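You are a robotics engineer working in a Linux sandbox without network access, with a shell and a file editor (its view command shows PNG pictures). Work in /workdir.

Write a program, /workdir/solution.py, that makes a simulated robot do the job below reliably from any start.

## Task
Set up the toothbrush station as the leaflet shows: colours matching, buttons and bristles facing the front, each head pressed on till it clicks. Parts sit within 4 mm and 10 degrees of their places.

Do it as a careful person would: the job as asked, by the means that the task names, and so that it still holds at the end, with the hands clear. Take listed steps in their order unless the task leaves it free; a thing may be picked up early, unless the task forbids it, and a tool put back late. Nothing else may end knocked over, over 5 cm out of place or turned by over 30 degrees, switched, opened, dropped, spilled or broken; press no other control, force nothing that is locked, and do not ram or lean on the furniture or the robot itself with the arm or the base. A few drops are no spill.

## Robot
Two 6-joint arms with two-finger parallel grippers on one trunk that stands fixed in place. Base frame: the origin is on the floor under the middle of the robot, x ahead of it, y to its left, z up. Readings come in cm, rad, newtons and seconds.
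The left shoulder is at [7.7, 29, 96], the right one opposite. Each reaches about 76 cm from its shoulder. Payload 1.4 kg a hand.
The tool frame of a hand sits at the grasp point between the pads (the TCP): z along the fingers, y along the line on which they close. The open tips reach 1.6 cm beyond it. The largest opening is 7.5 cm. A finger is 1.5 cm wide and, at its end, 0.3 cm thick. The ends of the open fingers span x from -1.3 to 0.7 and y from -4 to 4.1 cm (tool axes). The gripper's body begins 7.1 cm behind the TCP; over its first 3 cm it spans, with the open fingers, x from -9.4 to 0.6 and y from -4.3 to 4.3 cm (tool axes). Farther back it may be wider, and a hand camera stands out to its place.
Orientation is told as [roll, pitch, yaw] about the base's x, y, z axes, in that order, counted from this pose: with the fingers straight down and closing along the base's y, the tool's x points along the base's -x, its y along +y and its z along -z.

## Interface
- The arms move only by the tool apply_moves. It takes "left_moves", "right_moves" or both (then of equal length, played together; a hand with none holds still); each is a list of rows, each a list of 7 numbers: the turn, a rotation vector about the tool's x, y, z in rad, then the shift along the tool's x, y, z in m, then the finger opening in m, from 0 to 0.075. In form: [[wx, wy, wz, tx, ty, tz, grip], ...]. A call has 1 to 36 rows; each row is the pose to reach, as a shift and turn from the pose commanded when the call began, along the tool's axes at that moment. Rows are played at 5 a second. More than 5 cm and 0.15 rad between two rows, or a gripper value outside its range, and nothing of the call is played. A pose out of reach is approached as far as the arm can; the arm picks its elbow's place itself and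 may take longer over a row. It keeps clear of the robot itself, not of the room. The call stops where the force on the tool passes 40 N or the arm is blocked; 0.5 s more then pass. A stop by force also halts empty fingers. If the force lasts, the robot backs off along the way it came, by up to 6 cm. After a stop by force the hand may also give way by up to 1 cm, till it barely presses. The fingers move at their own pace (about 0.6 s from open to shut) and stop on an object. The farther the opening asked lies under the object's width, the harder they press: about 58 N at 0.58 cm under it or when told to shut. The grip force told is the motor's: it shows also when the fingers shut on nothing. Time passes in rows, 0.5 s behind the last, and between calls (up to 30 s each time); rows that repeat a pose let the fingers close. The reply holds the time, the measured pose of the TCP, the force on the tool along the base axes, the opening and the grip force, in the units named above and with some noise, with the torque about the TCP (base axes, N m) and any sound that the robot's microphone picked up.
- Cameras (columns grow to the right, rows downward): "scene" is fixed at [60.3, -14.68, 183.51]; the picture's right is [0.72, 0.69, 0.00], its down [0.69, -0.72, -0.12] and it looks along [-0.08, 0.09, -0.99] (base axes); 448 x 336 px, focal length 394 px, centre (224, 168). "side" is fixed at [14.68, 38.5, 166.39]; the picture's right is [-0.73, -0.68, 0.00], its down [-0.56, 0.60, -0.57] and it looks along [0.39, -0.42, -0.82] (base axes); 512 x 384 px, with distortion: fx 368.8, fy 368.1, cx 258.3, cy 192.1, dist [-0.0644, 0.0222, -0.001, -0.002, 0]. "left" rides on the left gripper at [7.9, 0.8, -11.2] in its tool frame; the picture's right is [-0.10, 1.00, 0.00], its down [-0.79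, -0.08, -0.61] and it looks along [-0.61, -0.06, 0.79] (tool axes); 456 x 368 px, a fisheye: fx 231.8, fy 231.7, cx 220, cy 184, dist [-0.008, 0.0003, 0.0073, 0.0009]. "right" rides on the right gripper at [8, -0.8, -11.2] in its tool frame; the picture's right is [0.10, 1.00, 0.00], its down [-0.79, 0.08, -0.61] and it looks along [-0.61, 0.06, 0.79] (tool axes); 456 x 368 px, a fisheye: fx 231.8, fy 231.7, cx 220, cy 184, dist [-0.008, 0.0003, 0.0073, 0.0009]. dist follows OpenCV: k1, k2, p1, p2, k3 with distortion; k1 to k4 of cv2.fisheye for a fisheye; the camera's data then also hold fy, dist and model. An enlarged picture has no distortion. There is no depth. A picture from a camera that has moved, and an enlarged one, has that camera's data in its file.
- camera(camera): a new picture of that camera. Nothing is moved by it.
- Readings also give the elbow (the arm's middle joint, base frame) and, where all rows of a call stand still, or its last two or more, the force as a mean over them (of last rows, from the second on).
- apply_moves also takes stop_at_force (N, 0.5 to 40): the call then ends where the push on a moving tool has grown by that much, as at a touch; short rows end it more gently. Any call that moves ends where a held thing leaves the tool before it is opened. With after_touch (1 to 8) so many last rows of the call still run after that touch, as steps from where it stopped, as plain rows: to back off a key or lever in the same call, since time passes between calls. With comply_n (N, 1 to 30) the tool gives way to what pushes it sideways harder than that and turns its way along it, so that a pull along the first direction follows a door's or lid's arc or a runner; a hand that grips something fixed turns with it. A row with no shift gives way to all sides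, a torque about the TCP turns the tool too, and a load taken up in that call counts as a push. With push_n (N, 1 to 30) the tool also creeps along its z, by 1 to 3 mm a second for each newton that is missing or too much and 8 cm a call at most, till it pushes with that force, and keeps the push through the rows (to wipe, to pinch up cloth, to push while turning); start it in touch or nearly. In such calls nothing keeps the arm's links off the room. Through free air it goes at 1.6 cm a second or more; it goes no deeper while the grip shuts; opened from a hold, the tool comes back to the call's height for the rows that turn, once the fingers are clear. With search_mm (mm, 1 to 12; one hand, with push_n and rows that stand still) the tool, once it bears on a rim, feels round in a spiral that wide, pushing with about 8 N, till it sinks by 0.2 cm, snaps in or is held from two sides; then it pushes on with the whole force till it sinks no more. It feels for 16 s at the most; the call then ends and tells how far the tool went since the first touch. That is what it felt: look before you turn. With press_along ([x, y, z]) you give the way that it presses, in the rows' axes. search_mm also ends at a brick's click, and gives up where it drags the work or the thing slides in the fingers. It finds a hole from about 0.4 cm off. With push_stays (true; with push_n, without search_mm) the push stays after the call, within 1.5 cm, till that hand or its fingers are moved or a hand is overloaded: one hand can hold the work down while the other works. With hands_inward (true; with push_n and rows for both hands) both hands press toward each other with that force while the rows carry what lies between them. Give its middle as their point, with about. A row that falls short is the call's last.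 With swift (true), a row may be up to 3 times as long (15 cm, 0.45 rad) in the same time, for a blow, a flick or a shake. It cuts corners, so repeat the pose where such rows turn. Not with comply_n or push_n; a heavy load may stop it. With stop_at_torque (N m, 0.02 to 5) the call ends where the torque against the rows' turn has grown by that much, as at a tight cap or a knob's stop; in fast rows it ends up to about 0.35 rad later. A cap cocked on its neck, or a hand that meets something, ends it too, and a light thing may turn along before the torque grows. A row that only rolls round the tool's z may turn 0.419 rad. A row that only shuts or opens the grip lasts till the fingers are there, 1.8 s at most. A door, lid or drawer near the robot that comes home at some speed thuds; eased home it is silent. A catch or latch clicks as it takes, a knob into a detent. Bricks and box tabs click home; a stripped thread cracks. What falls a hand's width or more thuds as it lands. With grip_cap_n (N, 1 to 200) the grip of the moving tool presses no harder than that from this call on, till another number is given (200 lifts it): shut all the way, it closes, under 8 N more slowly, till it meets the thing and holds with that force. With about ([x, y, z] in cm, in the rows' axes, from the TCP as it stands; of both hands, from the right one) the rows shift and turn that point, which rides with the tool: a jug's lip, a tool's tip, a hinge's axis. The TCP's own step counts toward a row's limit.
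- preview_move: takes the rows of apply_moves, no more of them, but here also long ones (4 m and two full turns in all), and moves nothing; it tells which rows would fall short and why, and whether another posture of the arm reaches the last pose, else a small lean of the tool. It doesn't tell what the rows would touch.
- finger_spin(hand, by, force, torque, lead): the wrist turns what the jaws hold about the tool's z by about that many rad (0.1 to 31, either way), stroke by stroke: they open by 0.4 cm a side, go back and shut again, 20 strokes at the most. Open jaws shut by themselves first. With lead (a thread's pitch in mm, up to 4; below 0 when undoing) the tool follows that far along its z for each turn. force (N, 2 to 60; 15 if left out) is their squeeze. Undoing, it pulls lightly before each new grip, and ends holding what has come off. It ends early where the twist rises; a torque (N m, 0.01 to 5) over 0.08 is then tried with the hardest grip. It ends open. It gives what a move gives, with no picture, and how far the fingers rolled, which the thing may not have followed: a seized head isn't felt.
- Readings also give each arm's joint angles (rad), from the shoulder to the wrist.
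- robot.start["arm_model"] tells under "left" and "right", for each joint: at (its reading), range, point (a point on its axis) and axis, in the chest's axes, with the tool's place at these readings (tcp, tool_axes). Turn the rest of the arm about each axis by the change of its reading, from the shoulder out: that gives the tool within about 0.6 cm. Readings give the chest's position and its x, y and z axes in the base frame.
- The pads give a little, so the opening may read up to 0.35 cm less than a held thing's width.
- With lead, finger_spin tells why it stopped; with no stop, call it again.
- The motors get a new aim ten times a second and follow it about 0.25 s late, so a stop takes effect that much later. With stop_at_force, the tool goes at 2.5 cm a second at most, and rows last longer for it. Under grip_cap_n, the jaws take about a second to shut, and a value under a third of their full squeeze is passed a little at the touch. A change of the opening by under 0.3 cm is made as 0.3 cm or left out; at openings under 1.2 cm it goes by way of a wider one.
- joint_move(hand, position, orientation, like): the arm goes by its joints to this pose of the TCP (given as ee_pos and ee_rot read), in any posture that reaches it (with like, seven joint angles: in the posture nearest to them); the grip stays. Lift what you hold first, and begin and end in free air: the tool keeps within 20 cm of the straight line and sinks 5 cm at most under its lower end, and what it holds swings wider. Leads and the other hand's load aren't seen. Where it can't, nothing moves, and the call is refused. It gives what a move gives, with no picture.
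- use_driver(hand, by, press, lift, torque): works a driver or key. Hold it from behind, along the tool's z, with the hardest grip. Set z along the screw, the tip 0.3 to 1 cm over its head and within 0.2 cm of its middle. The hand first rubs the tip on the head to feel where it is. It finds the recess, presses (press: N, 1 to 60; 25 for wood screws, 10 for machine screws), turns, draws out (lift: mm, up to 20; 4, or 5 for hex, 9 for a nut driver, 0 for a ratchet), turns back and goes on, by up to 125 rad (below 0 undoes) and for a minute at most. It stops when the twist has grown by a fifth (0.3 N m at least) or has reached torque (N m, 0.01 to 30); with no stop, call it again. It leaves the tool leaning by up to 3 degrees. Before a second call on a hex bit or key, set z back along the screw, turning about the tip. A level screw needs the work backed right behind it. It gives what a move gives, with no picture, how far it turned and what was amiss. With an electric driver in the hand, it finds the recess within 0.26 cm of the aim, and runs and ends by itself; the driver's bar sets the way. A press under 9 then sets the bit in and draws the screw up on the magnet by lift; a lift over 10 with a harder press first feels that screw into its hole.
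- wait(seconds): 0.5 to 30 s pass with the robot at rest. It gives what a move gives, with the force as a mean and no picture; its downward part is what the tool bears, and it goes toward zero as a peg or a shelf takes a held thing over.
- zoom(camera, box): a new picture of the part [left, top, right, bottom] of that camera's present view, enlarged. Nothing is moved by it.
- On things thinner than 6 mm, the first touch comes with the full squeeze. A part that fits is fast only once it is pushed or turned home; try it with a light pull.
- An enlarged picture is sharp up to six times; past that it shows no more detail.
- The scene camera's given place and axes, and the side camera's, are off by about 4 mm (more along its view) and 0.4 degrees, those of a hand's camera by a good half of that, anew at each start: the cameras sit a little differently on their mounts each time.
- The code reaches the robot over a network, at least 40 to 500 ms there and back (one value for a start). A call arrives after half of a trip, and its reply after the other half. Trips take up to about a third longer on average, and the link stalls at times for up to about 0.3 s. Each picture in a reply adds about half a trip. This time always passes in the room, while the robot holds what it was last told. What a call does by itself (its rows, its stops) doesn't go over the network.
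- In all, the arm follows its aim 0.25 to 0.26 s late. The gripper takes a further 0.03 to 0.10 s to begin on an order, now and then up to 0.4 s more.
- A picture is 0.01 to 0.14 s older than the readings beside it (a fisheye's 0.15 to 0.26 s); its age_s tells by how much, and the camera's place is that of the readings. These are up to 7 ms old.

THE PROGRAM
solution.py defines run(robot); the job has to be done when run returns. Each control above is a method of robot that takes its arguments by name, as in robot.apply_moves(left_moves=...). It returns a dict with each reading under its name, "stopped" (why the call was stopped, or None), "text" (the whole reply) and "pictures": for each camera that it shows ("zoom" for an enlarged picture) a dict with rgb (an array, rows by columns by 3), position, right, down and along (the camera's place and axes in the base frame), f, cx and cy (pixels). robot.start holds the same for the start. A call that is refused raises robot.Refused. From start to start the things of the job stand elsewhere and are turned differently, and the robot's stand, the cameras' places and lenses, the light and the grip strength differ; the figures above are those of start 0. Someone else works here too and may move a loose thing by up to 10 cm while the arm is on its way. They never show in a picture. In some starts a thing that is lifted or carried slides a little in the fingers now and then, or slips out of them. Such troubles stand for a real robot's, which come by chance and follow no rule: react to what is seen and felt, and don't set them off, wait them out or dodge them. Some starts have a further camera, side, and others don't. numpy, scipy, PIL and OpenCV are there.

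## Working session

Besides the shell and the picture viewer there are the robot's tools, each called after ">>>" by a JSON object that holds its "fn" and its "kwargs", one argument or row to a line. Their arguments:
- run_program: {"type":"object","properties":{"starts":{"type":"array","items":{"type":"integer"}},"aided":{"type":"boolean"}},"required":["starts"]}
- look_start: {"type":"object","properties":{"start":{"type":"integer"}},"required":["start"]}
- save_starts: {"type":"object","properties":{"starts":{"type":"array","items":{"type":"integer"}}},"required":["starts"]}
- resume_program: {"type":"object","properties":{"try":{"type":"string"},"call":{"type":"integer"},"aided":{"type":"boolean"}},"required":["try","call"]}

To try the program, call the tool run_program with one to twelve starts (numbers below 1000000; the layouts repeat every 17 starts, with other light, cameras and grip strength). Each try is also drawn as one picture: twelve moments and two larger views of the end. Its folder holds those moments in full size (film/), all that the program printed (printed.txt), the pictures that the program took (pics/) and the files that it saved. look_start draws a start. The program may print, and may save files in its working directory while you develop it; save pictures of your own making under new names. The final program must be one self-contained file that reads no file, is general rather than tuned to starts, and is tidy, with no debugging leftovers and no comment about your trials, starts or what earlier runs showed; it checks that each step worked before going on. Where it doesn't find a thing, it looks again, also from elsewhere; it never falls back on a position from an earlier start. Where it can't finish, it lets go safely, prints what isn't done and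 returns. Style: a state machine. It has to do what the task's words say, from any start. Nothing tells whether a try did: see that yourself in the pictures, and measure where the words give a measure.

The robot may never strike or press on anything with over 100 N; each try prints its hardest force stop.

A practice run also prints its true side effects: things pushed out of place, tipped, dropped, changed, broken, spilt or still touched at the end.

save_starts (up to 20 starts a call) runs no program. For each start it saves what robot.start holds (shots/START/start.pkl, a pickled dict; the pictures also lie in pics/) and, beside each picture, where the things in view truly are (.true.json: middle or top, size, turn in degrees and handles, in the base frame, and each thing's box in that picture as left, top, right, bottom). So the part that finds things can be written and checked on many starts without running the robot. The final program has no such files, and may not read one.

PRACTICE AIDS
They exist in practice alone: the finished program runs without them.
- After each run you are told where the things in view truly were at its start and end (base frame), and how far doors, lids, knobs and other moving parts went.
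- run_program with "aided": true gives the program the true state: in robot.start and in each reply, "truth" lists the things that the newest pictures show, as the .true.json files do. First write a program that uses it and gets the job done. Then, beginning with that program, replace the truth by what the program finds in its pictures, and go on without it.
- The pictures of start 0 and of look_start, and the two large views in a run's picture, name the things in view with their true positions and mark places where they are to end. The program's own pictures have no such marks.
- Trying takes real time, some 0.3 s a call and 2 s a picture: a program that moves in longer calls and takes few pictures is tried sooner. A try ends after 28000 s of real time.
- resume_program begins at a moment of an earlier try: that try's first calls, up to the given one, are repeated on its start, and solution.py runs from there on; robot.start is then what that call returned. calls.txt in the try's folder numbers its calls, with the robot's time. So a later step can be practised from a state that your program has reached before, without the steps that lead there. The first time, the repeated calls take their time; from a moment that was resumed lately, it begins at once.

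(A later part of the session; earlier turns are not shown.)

```bash
cd /workdir && cat src/p6_plan.py; cat build.py
```

```text
# ------------------------------------------------------------------ planning

ROBOT_BODY = (Block([-60, -50, 0], [17, 50, 93]), Block([-60, -10, 0], [7, 10, 200]))
FAR = 3.0

# For each kind of part: the heights on its axis where it may be held, the best of them, and how
# far beyond the TCP its axis then lies.
HOLDS = {"handle": ((1.3, 2.8, 4.3, 5.4, 6.5, 7.5, 8.7, 9.9, 11.3), 7.0, 0.3),
         "ring": ((0.5,), 0.5, 1.0),
         "head": ((0.8, 1.5, 2.0, 2.4, 3.1, 3.8), 2.2, 0.6),
         "timer": ((1.0, 2.5, 4.3, 6.0, 7.4), 6.5, 0.2),
         "beaker": ((1.6, 3.0, 4.4, 5.8, 7.0), 5.8, 0.0)}
PITCHES = np.arange(-150, 151, 5)
YAWS = np.arange(-180, 180, 10)
BACK_OFF = 4.5
SPARE = 1.2
LIFT = 3.2
DEAD_END = 20.0


def shape_distance(body, points):
    return np.min([part.distance(points) for part in body.solids], 0)


class Grasps:
    """The ways to hold a part: poses of the hand in the part's axes, by hold and by yaw."""

    def __init__(self, body, arm):
        (heights, best, depth), width = HOLDS[body.kind], WIDTH[body.kind]
        style, height, pitch, yaw = combinations(range(3), heights, PITCHES, YAWS)
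        R, cos, sin = aim(pitch, yaw), np.cos(np.radians(pitch)), np.sin(np.radians(pitch))
        # Style 0 holds it deep in the pads. The others use the very tips, which then stay clear
        # of what it rests on: 1 if it lies, 2 if it is a ring that stands.
        overlap = width / 2 - 0.32
        depth = np.choose(style, [depth, 1.6 + (np.maximum(0.9 * cos, -0.7 * cos) - overlap)
                                  / np.maximum(abs(sin), 0.1), 1.25])
        if body.kind == "ring":
            height = np.where(style == 2, 0.18, -0.1) + (1.6 - depth) * abs(cos) + np.maximum(0.7 * sin, -0.9 * sin)
            height = np.where(style == 1, best, height)
        self.hands = Pose(along(height, EZ) - along(depth, R[..., 2]), R)
        fits = np.choose(style, [True, (abs(sin) > 0.7) & (width < 3), (cos > 0.4) & (body.kind == "ring")])
        cost = (0.15 * (height - best)) ** 2 + 0.1 * (pitch < 0) + 0.4 * (style > 0)
        if body.kind == "head":
            cost += ramp(abs(pitch), 15, 70) + 1.5 * (abs(height - 2) > 1)
        else:
            cost += ramp(abs(pitch), 55, 150) + 2.0 * (body.kind == "handle") * (abs(height - best) > 3.5)
        self.cost = np.where(fits, cost, np.inf)
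        shut, wide = arm.gripper_balls(width), arm.gripper_balls(width + SPARE)
        shut[FINGERS.stop:, 3] += 0.6
        for balls, back in ((shut, 0), (wide, 1), (wide, 2)):
            for live in batches(np.flatnonzero(np.isfinite(self.cost)), 1000):
                points = self.hands[live].out(balls[:, :3] - back * EZ)
                self.cost[live[(shape_distance(body, points) - balls[:, 3]).min(1) < -0.03]] = np.inf


class Planner:
    """Finds postures and paths that keep the arms clear of everything known."""

    def __init__(self, world):
        self.world, self.grasps = world, {}
        self.rng = np.random.default_rng(0)
        self.sides = [arm.points[0, 1] + 9 * arm.sign for arm in (world.arms["right"], world.arms["left"])]
        self.obstructed = {side: [] for side in world.arms}

    def widen(self, points):
        """Notes that there is no wall as far to the sides as these points."""
        self.sides = [min(self.sides[0], points[:, 1].min()), max(self.sides[1], points[:, 1].max())]

    def other(self, arm):
        return self.world.arms["right" if arm.side == "left" else "left"]

    def load(self, arm):
        return next((b for b in self.world.bodies.values() if b.parent == arm.side), None)

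    def room_gaps(self, centres, radii, skip=()):
        """How far each ball is from the walls, the table and the things on it, up to FAR."""
        world = self.world
        gaps = np.minimum(centres[..., 1] - self.sides[0], self.sides[1] - centres[..., 1])
        gaps = np.minimum(gaps, centres[..., 2] - world.pose("table").p[2])
        gaps, radii = np.minimum(gaps - radii, FAR), np.broadcast_to(radii, gaps.shape)
        for body in world.bodies.values():
            if body.name in skip or world.carried(body.name) or not body.solids:
                continue
            pose = world.pose(body.name)
            low, high = (corner + FAR * k for corner, k in zip(body.bounds(pose), (-1, 1)))
            close = np.nonzero((centres[..., 2] - radii < high[2]) & (centres[..., 1] - radii < high[1])
                               & (centres[..., 1] + radii > low[1]) & (centres[..., 0] + radii > low[0]))
            points, sizes, found = pose.into(centres[close]), radii[close], gaps[close]
            for part in body.solids if len(points) else ():
                near = np.flatnonzero(norm(points - part.centre) < part.size + sizes + found)
                found[near] = np.minimum(found[near], part.distance(points[near]) - sizes[near])
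            gaps[close] = found
        return gaps

    def room(self, arm, q, opening, skip=(), passing=False):
        """For each posture: the room that the arm has, as a share of what it should have.
        On the way it should have more, and its load and the other arm count as well."""
        hands, joints = arm.frames(q)
        balls, (links, link_radii) = arm.gripper_balls(opening), arm.link_balls(joints)
        if passing and self.load(arm):
            skin = self.load(arm).local.out(self.load(arm).skin)
            balls = np.vstack([np.c_[skin, np.zeros(len(skin))], balls])
        centres = np.concatenate([links[:, 7:], hands.out(balls[:, :3])], 1)
        radii = np.r_[link_radii[7:], balls[:, 3]]
        wish = np.interp(radii, (0.15, 1.0, 4.0), (1.5, 1.8, 2.8) if passing else (0.5, 1.2, 2.5))
        gaps = self.room_gaps(centres, radii, skip)
        for block in ROBOT_BODY:
            gaps = np.minimum(gaps, block.distance(centres) - radii)
        ends = np.stack([centres[:, -1], hands.p], 1)
        room = np.minimum((gaps / wish).min(1), norm(ends[:, :, None] - links[:, None, :13]).min((1, 2)) - 7)
        if passing:
            theirs, their_radii = self.other(arm).balls()
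            mine, bulky = (radii > 1.3) | (radii < 0.2), (their_radii > 1.3) | (their_radii < 0.2)
            apart = norm(centres[:, mine, None] - theirs[bulky]) - radii[mine, None] - their_radii[bulky]
            room = np.minimum(room, apart.min((1, 2)) / 4 - 0.25)
        for posture in self.obstructed[arm.side]:
            room = np.minimum(room, norm((q - posture) * (10, 10, 10, 4, 2, 2)))
        return room

    def parking(self, arm):
        """A high posture that leaves the middle free: as far to the arm's side as there is room."""
        postures = np.tile(arm.solve(Pose([32, arm.points[0, 1], 105], aim(20))), (7, 1))
        postures[:, 0] += arm.sign * arm.axes[0, 2] * np.radians(np.linspace(30, 0, 7))
        return postures[np.argmax(np.minimum(self.room(arm, postures, OPEN), 1.05))]

    # ---- paths

    def route(self, arm, goal, opening):
        """The corners of a clear path in joint space from where the arm is to a posture: the
        first with room to spare, else the roomiest. None if there is none."""
        ends = np.array([arm.q, goal])
        first, last = self.room(arm, ends, opening, passing=True)
        best, best_room = None, min(first, last, 0.55) - 0.08
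        for corners in self.detours(arm, ends) if last >= 0 else ():
            path = between(corners, 0.03)
            tools = arm.chain(path)[0]
            way = np.r_[0, np.cumsum(norm(np.diff(tools.p, axis=0)))]
            least = np.minimum(first + 0.06 * way, last + 0.06 * (way[-1] - way)) - 0.08
            room = self.room(arm, path, opening, passing=True)
            if (room > np.minimum(least, 0.9)).all():
                return corners[1:]
            if room.min() > best_room and (room > np.minimum(least, 0.5)).all():
                best, best_room = corners[1:], room.min()
        return best

    def detours(self, arm, ends):
        """Paths between two postures: the straight one, then ones by ever wider ways round."""
        yield ends
        hands = arm.frames(ends)[0]
        for size in (3, 5, 8, 12, 18, 25):
            rises = [size * EZ, size * (EZ - 0.6 * EX), size * (0.7 * EZ - 0.7 * hands.axis)]
            rises += list(size * (0.6 * EZ + 0.6 * self.rng.normal(size=(8, 2, 3))))
            for rise in rises:
                up, down = hands.shifted(rise)
                straight = Pose.join([line(hands[0], up, 5), line(up, down, 9), line(down, hands[1], 5)])[:-1]
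                for vias in map(arm.joints_for, (up, down, hands.shifted(rise), straight)):
                    if np.any(arm.leeway(vias) > 0):
                        yield np.vstack([ends[0], vias[arm.leeway(vias) > 0], ends[1]])
        for _ in range(60):
            vias = ends + self.rng.normal(size=(2, 6)) * 0.25 - (0, 0.35, 0, 0, 0, 0)
            if arm.leeway(vias).min() > 0:
                yield np.vstack([ends[0], vias, ends[1]])

    # ---- views

    def vantages(self, arm, points, distance, cost_of_way, but, lowest):
        """Postures from which the arm's camera sees these points, the best first, with the hand
        and its camera above the height lowest. cost_of_way judges the way the camera looks."""
        target = points.mean(0)
        pitch, yaw, aside, scale = combinations(np.arange(-10, 101, 11), np.arange(-96, 97, 12),
                                                (-0.45, 0, 0.45), (0.8, 1, 1.3, 1.7))
        R = aim(pitch, yaw)
        way = turned(R, unit(np.c_[0 * aside - 0.25, aside, 0 * aside + 0.97]))
        eyes = target - along(distance * scale, way)
        hands = Pose(eyes - R @ arm.mount.p, R)
        q = arm.joints_for(hands)
        allowed = (arm.leeway(q) > 0.08) & (np.minimum(eyes[:, 2], hands.p[:, 2]) > lowest)
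        cost = np.where(allowed, cost_of_way(way) + abs(np.log(scale)) + 0.4 * abs(aside)
                        + 0.08 * norm(q - arm.q), np.inf)
        order = np.argsort(cost)[:np.isfinite(cost).sum()]
        for batch in batches(order, 60):
            for i in batch[self.room(arm, q[batch], arm.grip, passing=True) > 1]:
                if self.world.hidden(points, eyes[i], but, [self.other(arm)]).mean() < 0.25:
                    yield q[i]

    # ---- grasps

    def stance_cost(self, arm, body, hands, lift=LIFT):
        """What it costs to take or leave a part with the hand at each of these poses: to go between there
        and above it with the part, to go between there and behind it without, and to shut there."""
        stations = [(0, 0, SPARE), (lift, 0, 0), (0, BACK_OFF, SPARE), (0, BACK_OFF / 3, SPARE), (lift / 2, 0, 0)]
        cost = 3 * hands.R[:, 2, 1] ** 2 + np.where(hands.axis[:, 2] > 0.2, np.inf, 0)
        cost[(arm.leeway(arm.solve(hands)) < -0.1) | (abs(hands.R[:, 2, 1]) > 0.6)] = np.inf
        postures = np.zeros((len(stations), len(cost), 6))
        for k, (rise, back, _) in enumerate(stations):
            live = np.flatnonzero(np.isfinite(cost))
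            postures[k, live] = arm.joints_for(hands[live].shifted(rise * EZ - back * hands.axis[live]))
            leeway = arm.leeway(postures[k, live])
            cost[live] += np.where(leeway > 0.04, 0.3 * ramp(leeway, 0.5, 0) ** 2, np.inf)
            cost[live] += ramp(postures[k, live, ELBOW], 0.75, STRETCHED) ** 2
        for k, (_, _, spare) in enumerate(stations):
            for live in batches(np.flatnonzero(np.isfinite(cost)), 1000):
                room = self.room(arm, postures[k, live], WIDTH[body.kind] + spare, [body.name])
                cost[live] += np.where(room > 0.25, ramp(room, 1.1, 0) ** 2, np.inf)
        for live in batches(np.flatnonzero(np.isfinite(cost)), 1000):
            cost[live[self.room(arm, postures[0, live], WIDTH[body.kind], [body.name]) < -0.15]] = np.inf
        for posture in self.obstructed[arm.side]:
            cost += ramp(norm(postures - posture).min(0), 0.7, 0.1)
        return cost

    def opening(self, arm, body, hand):
        """How far to open the fingers to take a part: generously, if there is room."""
        postures = arm.joints_for(hand.shifted(along([0, -1.5, -3], hand.axis)))
        openings = np.minimum(WIDTH[body.kind] + SPARE + np.array([1.0, 0.5, 0]), OPEN)
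        return max(openings, key=lambda opening: min(self.room(arm, postures, opening, [body.name]).min(), 0.5))

    def ways_to_hold(self, body, arm):
        if (body.kind, arm.side) not in self.grasps:
            self.grasps[body.kind, arm.side] = Grasps(body, arm)
        return self.grasps[body.kind, arm.side]

    def grasp_costs(self, arm, body, pose, lift=LIFT):
        """The cost of each way to hold a part at this pose, by hold and by yaw."""
        grasps = self.ways_to_hold(body, arm)
        cost, live = grasps.cost / 2, np.flatnonzero(np.isfinite(grasps.cost))
        cost[live] += self.stance_cost(arm, body, pose @ grasps.hands[live], lift)
        return cost.reshape(-1, len(YAWS))

    def goal_costs(self, body, goal, turn_cost, lift):
        """For each arm: the cost of each way to hold a part that is to be left at a goal.
        turn_cost says what it costs, by YAWS, to leave it turned there."""
        straight = [self.grasp_costs(arm, body, goal, lift) for arm in self.world.arms.values()]
        return [np.min([np.roll(costs, -yaw // 10, 1) + extra for yaw, extra in zip(YAWS, turn_cost)], 0)
                for costs in straight]

    def staging_costs(self, arm, body, stages, costs):
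        """For each of some poses of a part: the cheapest way to hold it there, with its cost."""
        grasps, costs = self.ways_to_hold(body, arm), costs.flatten()
        live, balls = np.flatnonzero(np.isfinite(costs)), arm.gripper_balls(WIDTH[body.kind] + SPARE)
        hands = stages[0] @ grasps.hands[live]
        lowest = (hands.out(balls[:, :3])[..., 2] - balls[:, 3]).min(1) - stages[0].out(body.skin)[:, 2].min()
        costs[live] += np.where((hands.axis[:, 2] < -0.3) & (lowest > 0.15), 6 * hands.R[:, 2, 1] ** 2, np.inf)
        jumbled = costs + self.rng.uniform(0, 0.7, len(costs))
        best = np.argsort(jumbled)[:min(14, np.isfinite(costs).sum())]
        found = np.full((len(stages.p), len(best) + 1), np.inf)
        if len(best):
            stage, way = combinations(range(len(stages.p)), best)
            found[:, :-1] = (costs[way] + self.stance_cost(arm, body, stages[stage] @ grasps.hands[way])).reshape(
                len(found), -1)
        return found.min(1), np.r_[best, 0][found.argmin(1)]

    @staticmethod
    def attitudes(body, grasp):
        """The ways a part may be put down from a grasp: standing, and lying under the hand."""
        side = unit(cross(EZ, grasp.R[:, 1]))
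        up = -side * np.sign(side @ grasp.axis + 1e-6)
        return ([np.eye(3)] * (body.kind != "handle")
                + [np.array([EZ, cross(up, EZ), up])] * (body.kind != "ring"))

    def detour(self, body, points):
        return norm(points - self.world.middle(body.name)) + norm(points - self.world.pose("board").p)

    def flat_poses(self, body, attitude, spots, count):
        """Poses of a part in this attitude on some of these spots: on the table, or well on the board."""
        board, chance = self.world.pose("board"), np.exp(-self.detour(body, spots) / 14)
        places = self.rng.choice(spots, count, p=chance / chance.sum())
        yaws = self.rng.uniform(0, 360, count)
        if body.kind == "handle":
            yaws[::4] = heading(board.R[:, 0])
        poses = Pose(places + self.rng.uniform(-0.7, 0.7, (count, 3)) * (1, 1, 0), yawed(yaws) @ attitude)
        poses = poses.shifted(-square_to(poses.R @ body.middle, EZ) - (body.skin @ attitude[2]).min() * EZ)
        footing = board.into(poses.out(body.skin[::5]))[..., :2]
        return poses[(abs(footing) < np.array(BOARD_HALF) - 0.6).all((1, 2)) | (places[:, 2] < board.p[2] - 0.5)]

    def leaning_poses(self, attitude, count):
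        """Poses of a handle that lies with its foot on the table and its neck on the board's front edge."""
        neck, y = self.rng.uniform((8.6, 3 - BOARD_HALF[1]), (10.2, BOARD_HALF[1] - 3), (count, 2)).T
        R = turn(along(-np.arcsin(BOARD_HEIGHT / neck), EY)) @ attitude
        over_edge = along(y, EY) + (-BOARD_HALF[0], 0, WIDTH["handle"] / 2)
        return self.world.pose("board") @ Pose(over_edge - along(neck, R[..., 2]), R)

    def stages(self, body, attitude, spots):
        """Free poses for a part in this attitude, and their costs. A good one is near, and one
        from which the part cannot roll toward the table's edge."""
        poses, firm = self.flat_poses(body, attitude, spots, 9000), KDTree(spots[:, :2])
        if body.kind == "handle":
            poses = Pose.join([poses, self.leaning_poses(attitude, 1500)])
        middles, roll = poses.out(body.middle), cross(poses.axis, EZ)
        astray = firm.query((middles + 8 * np.array([roll, -roll]))[..., :2])[0].max(0)
        costs = (0.015 * self.detour(body, middles) + 0.15 * np.maximum(astray - 1, 0)
                 + (3.0 if body.kind == "handle" else 0.5) * abs(roll @ self.world.pose("board").R[:, 0]))
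        fits = firm.query(poses.p[:, :2])[0] < 6.5
        for live in batches(np.flatnonzero(fits), 1000):
            fits[live] = self.room_gaps(poses[live].out(body.skin) + EZ, 0, [body.name]).min(1) > 0.97
        best = np.flatnonzero(fits)[np.argsort((costs - 0.8 * self.rng.gumbel(size=len(costs)))[fits])[:300]]
        return poses[best], costs[best]

    def best_stage(self, body, stages, costs, leave):
        """The cost and the index of the stage that is best, given the move from there to the goal.
        Where no stage has such a move, chance has a say, so that the next try begins differently."""
        live = np.flatnonzero(np.isfinite(costs))
        if not len(live):
            return np.inf, 0
        onward = [self.staging_costs(arm, body, stages[live], at_goal)[0]
                  for arm, at_goal in zip(self.world.arms.values(), leave)]
        costs = costs[live] + np.min(onward + [DEAD_END + self.rng.uniform(0, 1.5, len(live))], 0)
        return costs.min(), live[costs.argmin()]

    def transfer(self, body, leave, spots, aside=False):
        """The next move that brings a part toward a goal with the costs leave: an arm, the hand's
        pose in the part's axes, and where to put it down on the way (None: at the goal, unless
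        it is to go aside). None if there is no such move."""
        arms = list(self.world.arms.values())
        take = [self.grasp_costs(arm, body, self.world.pose(body.name)) for arm in arms]
        options = [(np.inf if aside else (a + b).min(), arm, (a + b).argmin(), None)
                   for arm, a, b in zip(arms, take, leave)]
        if aside or (min(option[0] for option in options) > 2.5 and np.min(leave) < np.inf):
            for arm, costs in zip(arms, take):
                options += self.staged_options(arm, body, costs, leave, spots) if costs.min() < np.inf else []
        cost, arm, way, stage = min(options, key=lambda option: option[0])
        return (arm, self.ways_to_hold(body, arm).hands[way], stage) if cost < np.inf else None

    def staged_options(self, arm, body, take, leave, spots):
        """Moves that put a part down, standing or lying, on its way to the goal."""
        least = np.inf
        for attitude in self.attitudes(body, self.ways_to_hold(body, arm).hands[take.argmin()]) * 3:
            stages, costs = self.stages(body, attitude, spots)
            if len(costs) and least > 3.5:
                first, ways = self.staging_costs(arm, body, stages, take)
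                cost, best = self.best_stage(body, stages, costs + first, leave)
                least = min(least, cost)
                yield 1.5 + cost, arm, ways[best], stages[best]

    def resting_place(self, arm, body, leave, spots):
        """A free pose in which the arm can put down the part that it holds, or None."""
        grasp, options = body.local.inverse(), [(np.inf, None)]
        for attitude in self.attitudes(body, grasp):
            stages, costs = self.stages(body, attitude, spots)
            costs += np.min([self.stance_cost(arm, body, stages.shifted(gap * EZ) @ grasp) + 2 * DEAD_END * gap
                             for gap in (0, 0.5, 1.0, 2.0, 4.0)], 0)
            if np.isfinite(costs).any():
                cost, best = self.best_stage(body, stages, costs, leave)
                options.append((cost, stages[best]))
        return min(options, key=lambda option: option[0])[1]
import sys,glob
files=sorted(glob.glob('/workdir/src/p*.py'))+sys.argv[1:]
open('/workdir/solution.py','w').write(''.join(open(f).read().rstrip('\n')+'\n\n' for f in files).rstrip('\n')+'\n')
```

```bash
cd /workdir && cat src/p1_math.py src/p8_scout.py
```

```text
import enum
import functools
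import itertools

import cv2
import numpy as np
from scipy import ndimage
from scipy.spatial import KDTree
from scipy.spatial.transform import Rotation

EX, EY, EZ = np.eye(3)
FINGERS_DOWN = np.diag([-1.0, 1.0, -1.0])
SKEWS = np.cross(np.eye(3), np.eye(3)[:, None]).reshape(3, 9)


# ------------------------------------------------------------------ geometry
# Lengths are in cm. Vectors, rotations and poses may come singly or in arrays.

def dot(a, b):
    return (a * b).sum(-1)


def norm(v):
    return np.sqrt(dot(v, v))


def unit(v):
    v = np.asarray(v, float)
    return v / np.maximum(norm(v), 1e-12)[..., None]


def cross(a, b):
    return a[..., [1, 2, 0]] * b[..., [2, 0, 1]] - a[..., [2, 0, 1]] * b[..., [1, 2, 0]]


def along(amount, direction):
    return np.asarray(amount, float)[..., None] * direction


def square_to(v, axis):
    return v - along(dot(v, axis), axis)


def ramp(x, low, high):
    return np.clip((x - low) / (high - low), 0, 1)


def wrapped(degrees):
    return (degrees + 180) % 360 - 180


def heading(v):
    return np.degrees(np.arctan2(v[..., 1], v[..., 0]))


def angle_between(a, b):
    return np.degrees(np.arccos(np.clip(dot(unit(a), unit(b)), -1, 1)))


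def angle_about(axis, a, b):
    """The angle (rad) of the turn about an axis that lines a up with b."""
    return np.arctan2(dot(cross(a, b), axis), dot(square_to(a, axis), b))


def skew(v):
    return (v @ SKEWS).reshape(v.shape[:-1] + (3, 3))


def turn(w):
    """The rotation matrix of a rotation vector."""
    angle, k = np.maximum(norm(w), 1e-9)[..., None, None], skew(w)
    return np.eye(3) + np.sin(angle) / angle * k + 2 * (np.sin(angle / 2) / angle) ** 2 * k @ k


def turn_of(R):
    """The rotation vector of a rotation matrix."""
    return Rotation.from_matrix(R).as_rotvec()


def turned(R, v):
    return (R @ v[..., None])[..., 0]


def yawed(degrees):
    return turn(along(np.radians(degrees), EZ))


def swing(a, b):
    """The least rotation that takes direction a to direction b."""
    axis = cross(a, b + 1e-9 * np.array([0.8, 0.5, 0.3]))
    return turn(along(np.radians(angle_between(a, b)), unit(axis)))


def aim(pitch, yaw=0.0):
    """A tool orientation: fingers down, tipped forward by pitch, then turned by yaw."""
    return yawed(yaw) @ turn(along(np.radians(pitch), -EY)) @ FINGERS_DOWN


def combinations(*lists):
    return [a.ravel() for a in np.meshgrid(*lists, indexing="ij")]


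def batches(items, size):
    return [items[k:k + size] for k in range(0, len(items), size)]


def star(centre, radius):
    return centre + radius * np.vstack([np.eye(3), -np.eye(3)])


class Pose:
    """A rigid placement: position p and axes R."""

    def __init__(self, p=(0, 0, 0), R=np.eye(3)):
        self.p, self.R = np.array(p, float), R
        if self.p.shape[:-1] != R.shape[:-2]:
            self.p, self.R = self.p + 0 * R[..., 0], R + 0 * self.p[..., None]

    def __matmul__(self, other):
        return Pose(self.p + turned(self.R, other.p), self.R @ other.R)

    def __getitem__(self, index):
        return Pose(self.p[index], self.R[index])

    @property
    def axis(self):
        return self.R[..., 2]

    def inverse(self):
        back = np.swapaxes(self.R, -1, -2)
        return Pose(-turned(back, self.p), back)

    def out(self, points):
        """Points given in this pose's axes, in outer axes (for an array of poses: for each)."""
        moved = np.asarray(points, float) @ np.swapaxes(self.R, -1, -2)
        return moved + (self.p[..., None, :] if moved.ndim > self.p.ndim > 1 else self.p)

    def into(self, points):
        return (np.asarray(points, float) - self.p) @ self.R

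    def shifted(self, d):
        return Pose(self.p + d, self.R)

    def spun_like(self, R):
        """This place and this z axis, with the other axes as near to those of R as can be."""
        return Pose(self.p, swing(R[:, 2], self.axis) @ R)

    def nudged(self, twist):
        return Pose(self.p + twist[..., :3], turn(twist[..., 3:]) @ self.R)

    def to(self, other):
        """The shift and the turn, in outer axes, that lead to another pose."""
        return np.concatenate([other.p - self.p, turn_of(other.R @ self.inverse().R)], -1)

    @staticmethod
    def join(poses):
        return Pose(np.concatenate([x.p.reshape(-1, 3) for x in poses]),
                    np.concatenate([x.R.reshape(-1, 3, 3) for x in poses]))


def lever(origin, point, axes=np.eye(3)):
    """Maps a twist about origin, given along axes, to the twist about point."""
    found = np.zeros((6, 6))
    found[:3, :3] = found[3:, 3:] = axes
    found[:3, 3:] = -skew(point - origin) @ axes
    return found


def between(corners, step):
    """Postures on the straight lines through corners, at most step (rad) apart."""
    legs = [np.linspace(a, b, int(abs(b - a).max() / step) + 2)[1:] for a, b in zip(corners, corners[1:])]
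    return np.vstack([corners[0]] + legs)


def line(a, b, step):
    """Poses from just after a up to b, at most step (cm) apart."""
    twist = a.to(b)
    count = int(max(norm(twist[:3]), 20 * norm(twist[3:])) / step) + 1
    return a.nudged(along(np.arange(1, count + 1) / count, twist))

# ------------------------------------------------------------------ scouting

# Views that take in the table: the point looked at (from the station, y toward the arm's own
# side) and the way the camera looks.
ROUND = [((0, 8), (0.6, -0.3, -0.7)), ((0, 24), (0.3, 0.1, -0.9)), ((0, 16), (0.4, -0.7, -0.6)),
         ((-12, 22), (0.2, -0.3, -0.9)), ((6, 24), (0.8, 0.2, -0.6))]
OUTSKIRTS = [((10, 6), (0.3, -0.6, -0.8)), ((-12, 46), (0.1, 0.5, -0.9)), ((10, 46), (0.5, 0.4, -0.8))]
HEADROOM = 12.0
VOXEL = 0.6


class Scout(Rig):
    """Finds the station, the board, the leaflet and the parts."""

    def __init__(self, robot):
        super().__init__(robot)
        self.album, self.spots, self.mirages = [], None, {}
        self.rng = np.random.default_rng(0)
        lowest = min(arm.hand().p[2] for arm in self.arms.values())
        self.world.put(Body("table", "table", []), None, Pose((lowest - 15) * EZ), spread(0, 0))

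    def field(self, arm):
        """Points that span the useful part of a hand camera's view."""
        return self.world.eye(arm).out(np.transpose(combinations((-16, 16), (-15, 3), (15,))))

    def sight_fingers(self, arm):
        """Learns how a camera sits on its hand from where it shows the fingers."""
        fingers = Body("fingers", "fingers", fingers_shape(arm.opening))
        picture = self.look(arm, arm.hand().out(np.transpose(combinations((-3, 1), (-5, 5), (-1, 2.5)))))
        self.world.put(fingers, arm.side, Pose(), spread(0.03, 0.1))
        match = self.world.measure(picture, arm, "fingers")
        self.world.forget("fingers")
        return match.clear

    # ---- the station

    def station_guesses(self, picture):
        """Poses and socket colours of the station: wherever three coloured rims lie in a row."""
        blobs = [[cv2.minAreaRect(outline)[:2] + (colour,) for outline in cv2.findContours(
            np.uint8(picture.match(colour) > 0.5), cv2.RETR_EXTERNAL, cv2.CHAIN_APPROX_NONE)[0]
            if len(outline) >= 20] for colour in COLOURS]
        eye = picture.eye.p
        for triple in itertools.product(*blobs):
            pixels, sizes, colours = zip(*triple)
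            at = picture.on_level(pixels, eye[2] - 1)
            order = np.argsort(-at[:, 1])
            at = eye + (at[order] - eye) * norm(SOCKETS[0] - SOCKETS[2]) / max(norm(at[order[0]] - at[order[2]]), 1e-6)
            widths = np.max(sizes, 1)[order] * picture.eye.into(at)[:, 2] / picture.f
            if norm(at[1] - at.mean(0)) < 0.5 and (abs(widths - 3.8) < 1.3).all():
                R = yawed(heading(at[0] - at[2]) - 90)
                yield Pose(at.mean(0) - R @ SOCKETS[1], R), [colours[k] for k in order]

    def sight_station(self, arm, picture):
        """Measures the station where it is expected, or else wherever the picture shows it."""
        world = self.world
        known = "station" in world.bodies
        if known and world.doubt("station", arm.side, world.middle("station")) < 0.8:
            if self.measure(arm, picture, ["station"])[0].ok:
                return True
        guesses = [(Body("station", "station", station_shape(colours), colours), pose)
                   for pose, colours in self.station_guesses(picture)][:6]
        former = world.bodies.pop("station") if known and not world.parts() else None
        matches = [world.match(picture, body, pose, spread(0.6, 4)) for body, pose in guesses]
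        if former:
            world.bodies["station"] = former
        good = [k for k, match in enumerate(matches) if match.clear]
        if not good:
            return False
        best = max(good, key=lambda k: matches[k].merit)
        if not known:
            self.set_up(*guesses[best])
        elif norm(matches[best].middle.p - world.middle("station")) > 1 + 4 * world.doubt(
                "station", arm.side, world.middle("station")):
            world.loosen("station", spread([8, 8, 0], [0, 0, 20]))
        world.absorb(picture, arm, "station", matches[best])
        self.measure(arm, picture, ["board"])
        return True

    def set_up(self, station, pose):
        """Begins the world with the station, and the board and the table under it."""
        world, rise = self.world, (STATION_HEIGHT + BOARD_HEIGHT) * EZ
        world.put(world.bodies["table"], None, Pose(pose.p * EZ - rise), spread([0, 0, 4], 0.03))
        world.put(station, "table", Pose(square_to(pose.p, EZ) + rise, pose.R),
                  spread([5, 5, 0.02], [0.05, 0.05, 8]))
        world.put(Body("board", "board", board_shape()), "station", Pose(-STATION_HEIGHT * EZ),
                  spread([1.5, 1.5, 0.01], [0.02, 0.02, 3]))
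        world.hand_over("board", "table")
        station.sure = world.bodies["board"].sure = True
        self.planner.widen(pose.out([(0, side * (BOARD_HALF[1] + 4), 0) for side in (-1, 1)]))

    def find_station(self):
        """Has each arm look over the table, from one high place after another, till it sees the station."""
        for arm in self.arms.values():
            self.park(self.planner.other(arm))
            for pitch, yaw, y in ((25, -10, 14), (40, -25, 22), (45, 0, 10), (30, 20, 16)):
                self.travel(arm, arm.solve(Pose([36, arm.sign * y, 104], aim(pitch, arm.sign * yaw))))
                if self.sight_fingers(arm) & self.sight_station(arm, self.look(arm, self.field(arm))):
                    break
        return "station" in self.world.bodies

    # ---- pictures of the table

    def photograph(self, arm, target, way, distance=32):
        """Adds a wide and a narrow picture of a place, taken looking this way, to the album."""
        other, way = self.planner.other(arm), unit(way)
        self.park(other)
        if self.view(arm, star(target, 1), distance, lambda ways: 3 * norm(ways - way), list(self.world.bodies),
                     self.level() + HEADROOM):
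            for points in (self.field(arm), star(target, 15)):
                picture = self.look(arm, points)
                self.sight_station(arm, picture)
                uncovered = self.uncovered(picture, self.arms.values(), list(self.world.bodies))
                self.album.append(Photo(picture, arm, uncovered))

    def go_round(self, views, jitter=0.0):
        """Fills the album with these views of the table, on either side."""
        self.album = []
        for arm in reversed(self.arms.values()):
            for (x, y), way in views:
                target = self.world.pose("station").out([x, arm.sign * y, -STATION_HEIGHT])
                self.photograph(arm, target + self.rng.normal(size=3) * (25, 25, 0) * jitter,
                                np.multiply(way, (1, arm.sign, 1)) + self.rng.normal(size=3) * jitter)

    def go_about(self, place, jitter):
        """Fills the album with views of one place."""
        self.album = []
        place = np.r_[place[:2], self.level()]
        for arm in sorted(self.arms.values(), key=lambda arm: arm.sign * place[1]):
            for way in ((0.3, -0.6, -0.8), (0.6, 0.3, -0.8)):
                self.photograph(arm, place, np.multiply(way, (1, arm.sign, 1)) + self.rng.normal(size=3) * jitter)

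    def uncovered(self, picture, arms, but, height=0.0):
        """A mask of the pixels in which neither these arms nor known things hide what is this high over the table."""
        u, v = np.meshgrid(*[(np.arange(76) + 0.5) * size / 76 - 0.5 for size in picture.size])
        way = picture.rays(np.c_[u.ravel(), v.ravel()])
        ends = picture.eye.p + along((picture.eye.p[2] - self.level() - height) / np.maximum(-way[:, 2], 0.2), way)
        covered = self.world.hidden(ends, picture.eye.p, but, arms).reshape(u.shape)
        return cv2.resize(np.float32(~ndimage.binary_dilation(covered)), tuple(picture.size))

    def likeness(self, colour, wary=False):
        """A function that tells how well points have this colour wherever the album shows them, or else
        that they lack it. A wary one ignores the pale fixtures, and takes nothing unseen to lack it."""
        layers = []
        for photo in self.album:
            photo.eye = photo.arm.frames(photo.q)[0] @ photo.arm.eye_in_hand()
            shown = photo.uncovered * self.uncovered(photo, [], ["board"] + ["station", "leaflet"] * (not wary))
            if wary:
                shown *= self.uncovered(photo, [], [], BOARD_HEIGHT + 0.1)
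            shown[[0, -1]] = shown[:, [0, -1]] = 0
            weight = shown * np.float32(np.sqrt(photo.f / 300))
            layers.append((photo, np.dstack([weight * photo.maps[colour] / 255, weight])))

        def judge(points, lack=False):
            flat = points.reshape(-1, 3)
            rows = np.float32(np.pad(flat, ((0, -len(flat) % 500), (0, 0)))).reshape(-1, 500, 3)
            total = sum(photo.sample(layer, photo.quick_pixels(rows)) for photo, layer in layers)
            share = (total[..., 0] + 0.5 * (wary and lack)) / (total[..., 1] + 0.5)
            return (1 - share if lack else share).ravel()[:len(flat)].reshape(points.shape[:-1])
        return judge

    # ---- the room

    def map_table(self):
        """Finds the leaflet, the spots where a part can be put down, and how wide the table is."""
        world, wood, board = self.world, self.likeness("wood"), self.world.pose("board")
        x, y, yaw = combinations(np.arange(11, 36, 0.7), np.arange(-35, 36, 1.0), np.arange(-30, 31, 2.0))
        tried = board @ Pose(np.c_[x, y, 0 * x - BOARD_HEIGHT], yawed(yaw))
        before = [(-0.8, y, 0) for y in range(-20, 21, 8)] + [(1.5, y, 0) for y in (-22.5, 22.5)]
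        behind = [(0.8, y, 0) for y in range(-20, 21, 8)] + [(1.5, y, 0) for y in (-20, 20)]
        score = wood(tried.out(before)).mean(1) - wood(tried.out(behind)).mean(1)
        if score.max() > 0.4:
            pose = world.pose("table").inverse() @ tried[score.argmax()] @ Pose(R=LEAFLET_LEAN)
            world.put(Body("leaflet", "leaflet", leaflet_shape()), "table", pose, spread(0, 0))
        x, y = np.meshgrid(np.arange(-40, 15, 1.5), np.arange(-60, 61, 1.5))
        on_board = (abs(x) < BOARD_HALF[0]) & (abs(y) < BOARD_HALF[1])
        by_board = (abs(x) < BOARD_HALF[0] + 2) & (abs(y) < BOARD_HALF[1] + 2)
        points = board.out(np.dstack([x, y, np.where(on_board, 0, -BOARD_HEIGHT)]))
        firm = ndimage.binary_fill_holes(by_board | (wood(points) > 0.3))
        self.spots = board.into(points[ndimage.binary_erosion(firm, np.ones((11, 11))) | on_board])
        self.planner.widen(points[ndimage.binary_erosion(firm, np.ones((7, 5))) | on_board])

    def free_spots(self):
        return self.world.pose("board").out(self.spots)

    # ---- parts

    def spot(self, body, on_fixtures=False):
        """Puts a part where the album shows it best, as a guess, if it shows it at all. A pale part
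        is not sought on the pale fixtures unless that is asked for."""
        world = self.world
        judge = self.likeness("cream", not on_fixtures) if body.colour == "pale" else self.likeness(body.colour)
        right, left = self.planner.sides
        grid = np.stack(np.meshgrid(np.arange(17, 85, VOXEL), np.arange(right - 2, left + 2, VOXEL),
                                    self.level() + np.arange(0.5, 8, 0.9), indexing="ij"), -1)
        filled, span = judge(grid), int((WIDTH[body.kind] + 4) / VOXEL)
        lumps = np.maximum(filled - ndimage.uniform_filter(filled, (span, span, 1)) - 0.15, 0).ravel() ** 3
        if lumps.sum() == 0:
            return
        seeds = grid.reshape(-1, 3)[self.rng.choice(len(lumps), 5000, p=lumps / lumps.sum())]
        fits = [self.fit_lump(body, judge, seeds, tilt) for tilt in (0, 90, None)]
        rarity = {"ring": (0, 0.22, 0.22), "handle": (0, 0, 0.1)}.get(body.kind, (0, 0, 0.04))
        best = int(np.argmax(np.subtract([score for score, _ in fits], rarity)))
        score, pose = fits[best]
        if score < 0.18:
            return
        pose, bearing = self.right_way_up(body, pose @ Pose(-body.middle)), heading(pose.axis)
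        cov = spread(0.3, 0) + spread(0, [(3, 3, 8)[best], 3, 3], yawed(bearing + 90))
        cov += spread(0, [0, 0, 60 * (body.kind in FACED)], pose.R)
        body.sure = False
        world.put(body, "table", world.pose("table").inverse() @ pose, cov)

    def fit_lump(self, body, judge, seeds, tilt):
        """The pose of a part's middle, near one of the seeds and at this tilt (None: at any), in
        which its colour best fills it and ends with it. Returns the score and that pose."""
        inner, outer = (np.vstack(points) - body.middle for points in
                        zip(*[part.probes(body.colour) for part in body.shape if isinstance(part, Lathe)]))
        outer = outer[shape_distance(body, outer + body.middle) > 0.5]
        angles = self.rng.uniform(0, (360, 180, 360), seeds.shape)
        angles[:, 1] = angles[:, 1] if tilt is None else tilt
        offsets = turned(self.attitude(angles), inner[self.rng.integers(len(inner), size=len(seeds))])
        state = np.c_[seeds - offsets, angles]
        for count, shift in ((150, 0.6), (80, 0.4), (40, 0.25), (20, 0.15), (1, 0)):
            poses = Pose(state[:, :3], self.attitude(state[:, 3:]))
            inside = poses.out(inner)
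            score = judge(inside).mean(1) + 0.8 * (judge(poses.out(outer), lack=True).mean(1) - 1)
            score -= 0.2 * ramp(inside[..., 2].min(1) - self.level(), 5.5, 7) + self.on_liner(poses.p)
            score -= (self.planner.room_gaps(inside[:, ::3], 0, ["board"]) < -0.3).mean(1)
            if tilt is None:
                upper = outer[::2, 2] * poses.axis[:, 2:] > 0
                support = np.where(upper, self.planner.room_gaps(poses.out(outer[::2]), 0), FAR).min(1)
                score -= 0.15 * ramp(support, 0.5, 2)
            for mirage in self.mirages.get(body.name, ()):
                score -= (norm(poses.p - mirage.p) < 2) * np.where(abs(poses.axis @ mirage.axis) > 0.93, 0.3, 0.06)
            best = np.argsort(-score)[:count]
            state = np.repeat(state[best], 12, 0)
            steps = self.rng.normal(size=state.shape) * shift * (1, 1, 1, 12, 12 * (tilt is None), 40)
            steps[::12] = 0
            state += steps
        return score.max(), poses[best[0]]

    def on_liner(self, points):
        """Which points lie on a socket's liner, which has the colour of a handle and a ring."""
        apart = self.world.pose("station").into(points)[..., None, :] - np.array(SOCKETS)
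        return ((norm(apart[..., :2]) < 2.2) & (apart[..., 2] < 1.2)).any(-1)

    @staticmethod
    def attitude(angles):
        """Rotations from (bearing, tilt, spin about the own axis), in degrees."""
        return yawed(angles[:, 0]) @ turn(along(np.radians(angles[:, 1]), EY)) @ yawed(angles[:, 2])

    def right_way_up(self, body, pose):
        """Of a part with two like ends, the top is the upper one; or, if it lies, the one away from the board."""
        away = np.sign(self.world.pose("board").into(pose.out(body.middle))[0]) * self.world.pose("board").R[:, 0]
        alike = body.kind in ("ring", "timer")
        return pose @ body.flip() if alike and pose.axis @ (EZ + 0.5 * away) < 0 else pose

    def examine(self, name, views=3):
        """Looks at a part closely, from several sides if need be. It is sure once it was seen
        clearly, and is known well enough to be taken or judged. Returns whether it was there."""
        world, body = self.world, self.world.bodies[name]
        arms = sorted(self.arms.values(), key=lambda arm: -arm.sign * world.middle(name)[1])
        ways, seen, missed, body.lead = [], 0, 0, 0.0
        for arm in [arms[0]] + ([arms[0], arms[1]] * views)[:views - 1]:
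            pose = world.pose(name)
            face = pose.R[:, 0] if body.kind in FACED else unit(EX - EZ)

            def cost_of_way(way):
                return (5 * (way[:, 2] + 0.95 - 0.25 * abs(pose.axis[2])) ** 2 - 0.5 * way @ face + (way @ pose.axis) ** 2
                        + sum(3 * ramp(angle_between(way, old), 60, 0) for old in ways))
            self.park(self.planner.other(arm))
            if not self.view(arm, pose.out(body.skin[::7]), 22, cost_of_way, [name, body.parent, "station", "board"],
                             self.level() + HEADROOM):
                continue
            ways.append(world.middle(name) - world.eye(arm).p)
            match, = self.see(arm, [name], 2.5)
            seen, missed = seen + (match.clear if body.loose else match.ok), missed + match.absent
            body.sure = seen > missed
            if self.known(body) if body.sure else missed > seen + (not body.loose):
                break
        body.sure = seen > missed and self.plausible(body)
        return body.sure

    def plausible(self, body):
        """A part lies neither below its seat, nor on a liner, nor within another thing."""
        if not body.loose:
            return self.world.carried(body.name) or body.local.p[2] > SEAT_HEIGHT.get(body.kind, -WELL_DEPTH) - 0.35
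        middle = self.world.middle(body.name)[None]
        return not (self.on_liner(middle) | (self.planner.room_gaps(middle, 0, [body.name]) < -0.2))[0]

    def known(self, body):
        doubts = self.world.turn_doubt(body.name)
        return (self.world.doubt(body.name, "station", self.world.middle(body.name)) < 0.25
                and doubts[:2].max() < 3 and (body.kind not in FACED or doubts[2] < 3) and not self.world.vague(body))
```

```bash
cd /workdir && cat dstat2.py | head -40; python3 dstat2.py 22 | cut -c1-200 | tail -45
```

```text
import glob,re,sys,numpy as np
for d in sorted(glob.glob('/workdir/runs/0[0-9][0-9]_*')):
    if int(d.split('/')[-1][:3])<int(sys.argv[1]): continue
    try: L=open(d+'/log.txt').read().split('\n')
    except: continue
    st='';job='';prev=''
    for i,l in enumerate(L):
        if l.startswith('== '): st=l.split()[1]
        if l.startswith('   plan'): job=' '.join(l.split()[1:6])+('' if l.endswith('None') else '*')
        if l.startswith('  #') and 'STOP' in l and 'left the tool' in l+L[i+1] and 'INJ' not in L[i+1]:
            pos=re.search(r'\[([^\]]*)\] F',l).group(1); row=re.search(r'in row (\d+)',l).group(1); n=re.search(r' n(\d+) d([\d.]+)',l).groups()
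            nxt=next((m.strip()[:75] for m in L[i:] if m.startswith('    '+job.split()[0]+' True')),'NOT FOUND')
            print(d.split('/')[-1],st,job,'row',row,'of',n,'at',pos,'->',nxt)
023_start21 STAGE yH left h5.2 p100 y0* row 6 of ('15', '13.73') at 45.3  29.03 81.88 -> yH True [50.88 32.77 76.83] [ 1.  0. -0.] [-0.   -0.56 -0.83]
023_start21 FETCH tH left h5.2 p105 y0* row 7 of ('7', '3.43') at 50.01 26.44 80.55 -> tH True [51.97 26.72 77.06] [ 1. -0.  0.] [ 0.   -0.05 -1.  ]
023_start22 CARRY tH left h5.8 p70 y20 row 5 of ('24', '19.33') at 38.49 34.44 85.08 -> tH True [38.2  35.19 77.51] [ 0.9  -0.43 -0.03] [-0.38 -0.78 -0.5 ]
023_start28 FETCH yH left h5.3 p95 y0* row 7 of ('7', '3.57') at 50.67 48.31 81.43 -> yH True [50.67 47.79 76.83] [1.   0.01 0.  ] [-0.    0.29 -0.96]
023_start28 FETCH yH left h5.2 p100 y30* row 6 of ('7', '3.84') at 59.17 38.51 81.25 -> yH True [58.24 41.48 76.46] [ 0.07  1.   -0.  ] [-0.24  0.01 -0.97]
023_start28 CARRY yH left h6.9 p70 y10 row 15 of ('31', '15.90') at 43.11  8.78 85.34 -> NOT FOUND
023_start30 CARRY head-t left h3.2 p50 y-50 row 6 of ('21', '38.81') at 42.92 -5.69 86.76 -> head-t True [ 45.93 -12.14  75.82] [ 0.94 -0.34  0.02] [-0.34 -0.94 -0.04]
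024_start1 FETCH yH left h10.1 p80 y-200* row 6 of ('7', '3.56') at 52.25 33.07 80.46 -> yH True [49.84 31.65 76.8 ] [ 0.36  0.93 -0.01] [-0.71  0.28  0.65]
025_start42 FETCH yH right h7.3 p45 y10 row 7 of ('7', '3.23') at 42.33  0.44 79.53 -> yH True [41.29 -0.68 75.54] [ 0.38 -0.92 -0.01] [0.11 0.04 0.99]
025_start42 CARRY head-t right h2.5 p55 y70 row 9 of ('21', '39.26') at  51.74 -13.29  90.31 -> head-t True [ 49.96 -12.06  76.27] [ 0.08  1.   -0.01] [ 1.   -0.08 -0.03]
026_start1 STAGE head-p right h1.1 p125 y0* row 10 of ('11', '17.15') at  41.13 -11.4   80.96 -> head-p True [45.79 -6.98 76.14] [ 0.99  0.16 -0.01] [ 0.16 -0.99  0.02]
026_start11 FETCH pH left h4.4 p65 y90 row 7 of ('7', '3.50') at 40.89 34.06 79.36 -> pH True [43.11 34.66 76.87] [0.95 0.24 0.19] [-0.19 -0.01  0.98]
026_start7 STAGE timer right h6.1 p50 y-130 row 7 of ('8', '7.52') at 42.24 -0.29 85.35 -> NOT FOUND
027_start55 STAGE tH left h5.4 p90 y0* row 8 of ('9', '14.57') at 40.03 16.44 79.47 -> tH True [46.15 20.29 76.94] [0.98 0.1  0.15] [ 0.16 -0.82 -0.55]
027_start55 CARRY tH left h10.0 p80 y20 row 8 of ('22', '14.93') at 47.68 16.61 86.21 -> tH True [42.55 16.16 76.42] [0.95 0.27 0.14] [ 0.3  -0.8  -0.52]
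027_start55 CARRY head-t right h3.4 p55 y70 row 15 of ('21', '39.88') at 48.83  0.34 96.44 -> NOT FOUND
027_start58 FETCH ring-t left h1.6 p35 y10 row 2 of ('2', '0.00') at  41.49 -20.75  79.92 -> ring-t True [ 41.86 -19.22  76.61] [ 0.25 -0.05  0.97] [ 0.65 -0.73 -0.21]
027_start59 FETCH ring-y right h1.5 p45 y40 row 7 of ('7', '3.57') at  57.48 -19.49  80.53 -> ring-y True [ 54.53 -19.16  75.94] [-0.01  0.    1.  ] [-0.14 -0.99  0.  ]
027_start66 FETCH pH left h6.6 p75 y-10 row 7 of ('7', '3.31') at 40.36 16.12 79.76 -> pH True [42.05 16.6  76.37] [0.99 0.01 0.14] [ 0.14 -0.19 -0.97]
027_start66 CARRY ring-p right h1.6 p40 y-20 row 9 of ('16', '28.29') at 56.45 -3.7  91.72 -> ring-p True [59.32 -8.81 75.85] [0.01 0.   1.  ] [ 0.63 -0.78 -0.01]
028_start68 CARRY yH left h9.9 p90 y10 row 6 of ('26', '35.79') at 51.37 31.   89.25 -> yH True [53.38 32.51 77.09] [ 0.98 -0.16 -0.13] [-0.17 -0.23 -0.96]
028_start75 CARRY timer right h6.1 p45 y-20 row 12 of ('16', '28.56') at  46.72 -12.36  85.84 -> timer True [ 44.93 -21.14  76.29] [-0.22 -0.98  0.  ] [-0.14  0.03 -0.99]
028_start76 STAGE yH left h5.3 p100 y0* row 7 of ('10', '19.32') at 48.36 19.69 80.44 -> yH True [53.74 25.62 77.05] [ 1.    0.   -0.01] [-0.01 -0.36 -0.93]
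028_start77 FINISH head-t left h3.2 p50 y-50 row 5 of ('21', '8.29') at 39.06 -2.44 84.97 -> NOT FOUND
028_start78 CARRY pH left h5.5 p75 y10 row 8 of ('21', '17.42') at 46.52 19.32 84.85 -> pH True [46.12 21.92 76.44] [0.99 0.11 0.  ] [ 0.06 -0.57 -0.82]
029_start68 CARRY yH left h9.9 p90 y10 row 6 of ('23', '35.82') at 54.49 24.52 88.39 -> yH True [56.74 29.09 76.61] [ 0.99 -0.16  0.  ] [ 0.07  0.44 -0.9 ]
029_start68 CARRY head-t right h2.8 p50 y10 row 5 of ('22', '39.94') at  50.66 -21.53  86.57 -> head-t True [ 49.46 -22.94  76.11] [ 0.93  0.38 -0.01] [ 0.38 -0.93 -0.03]
```

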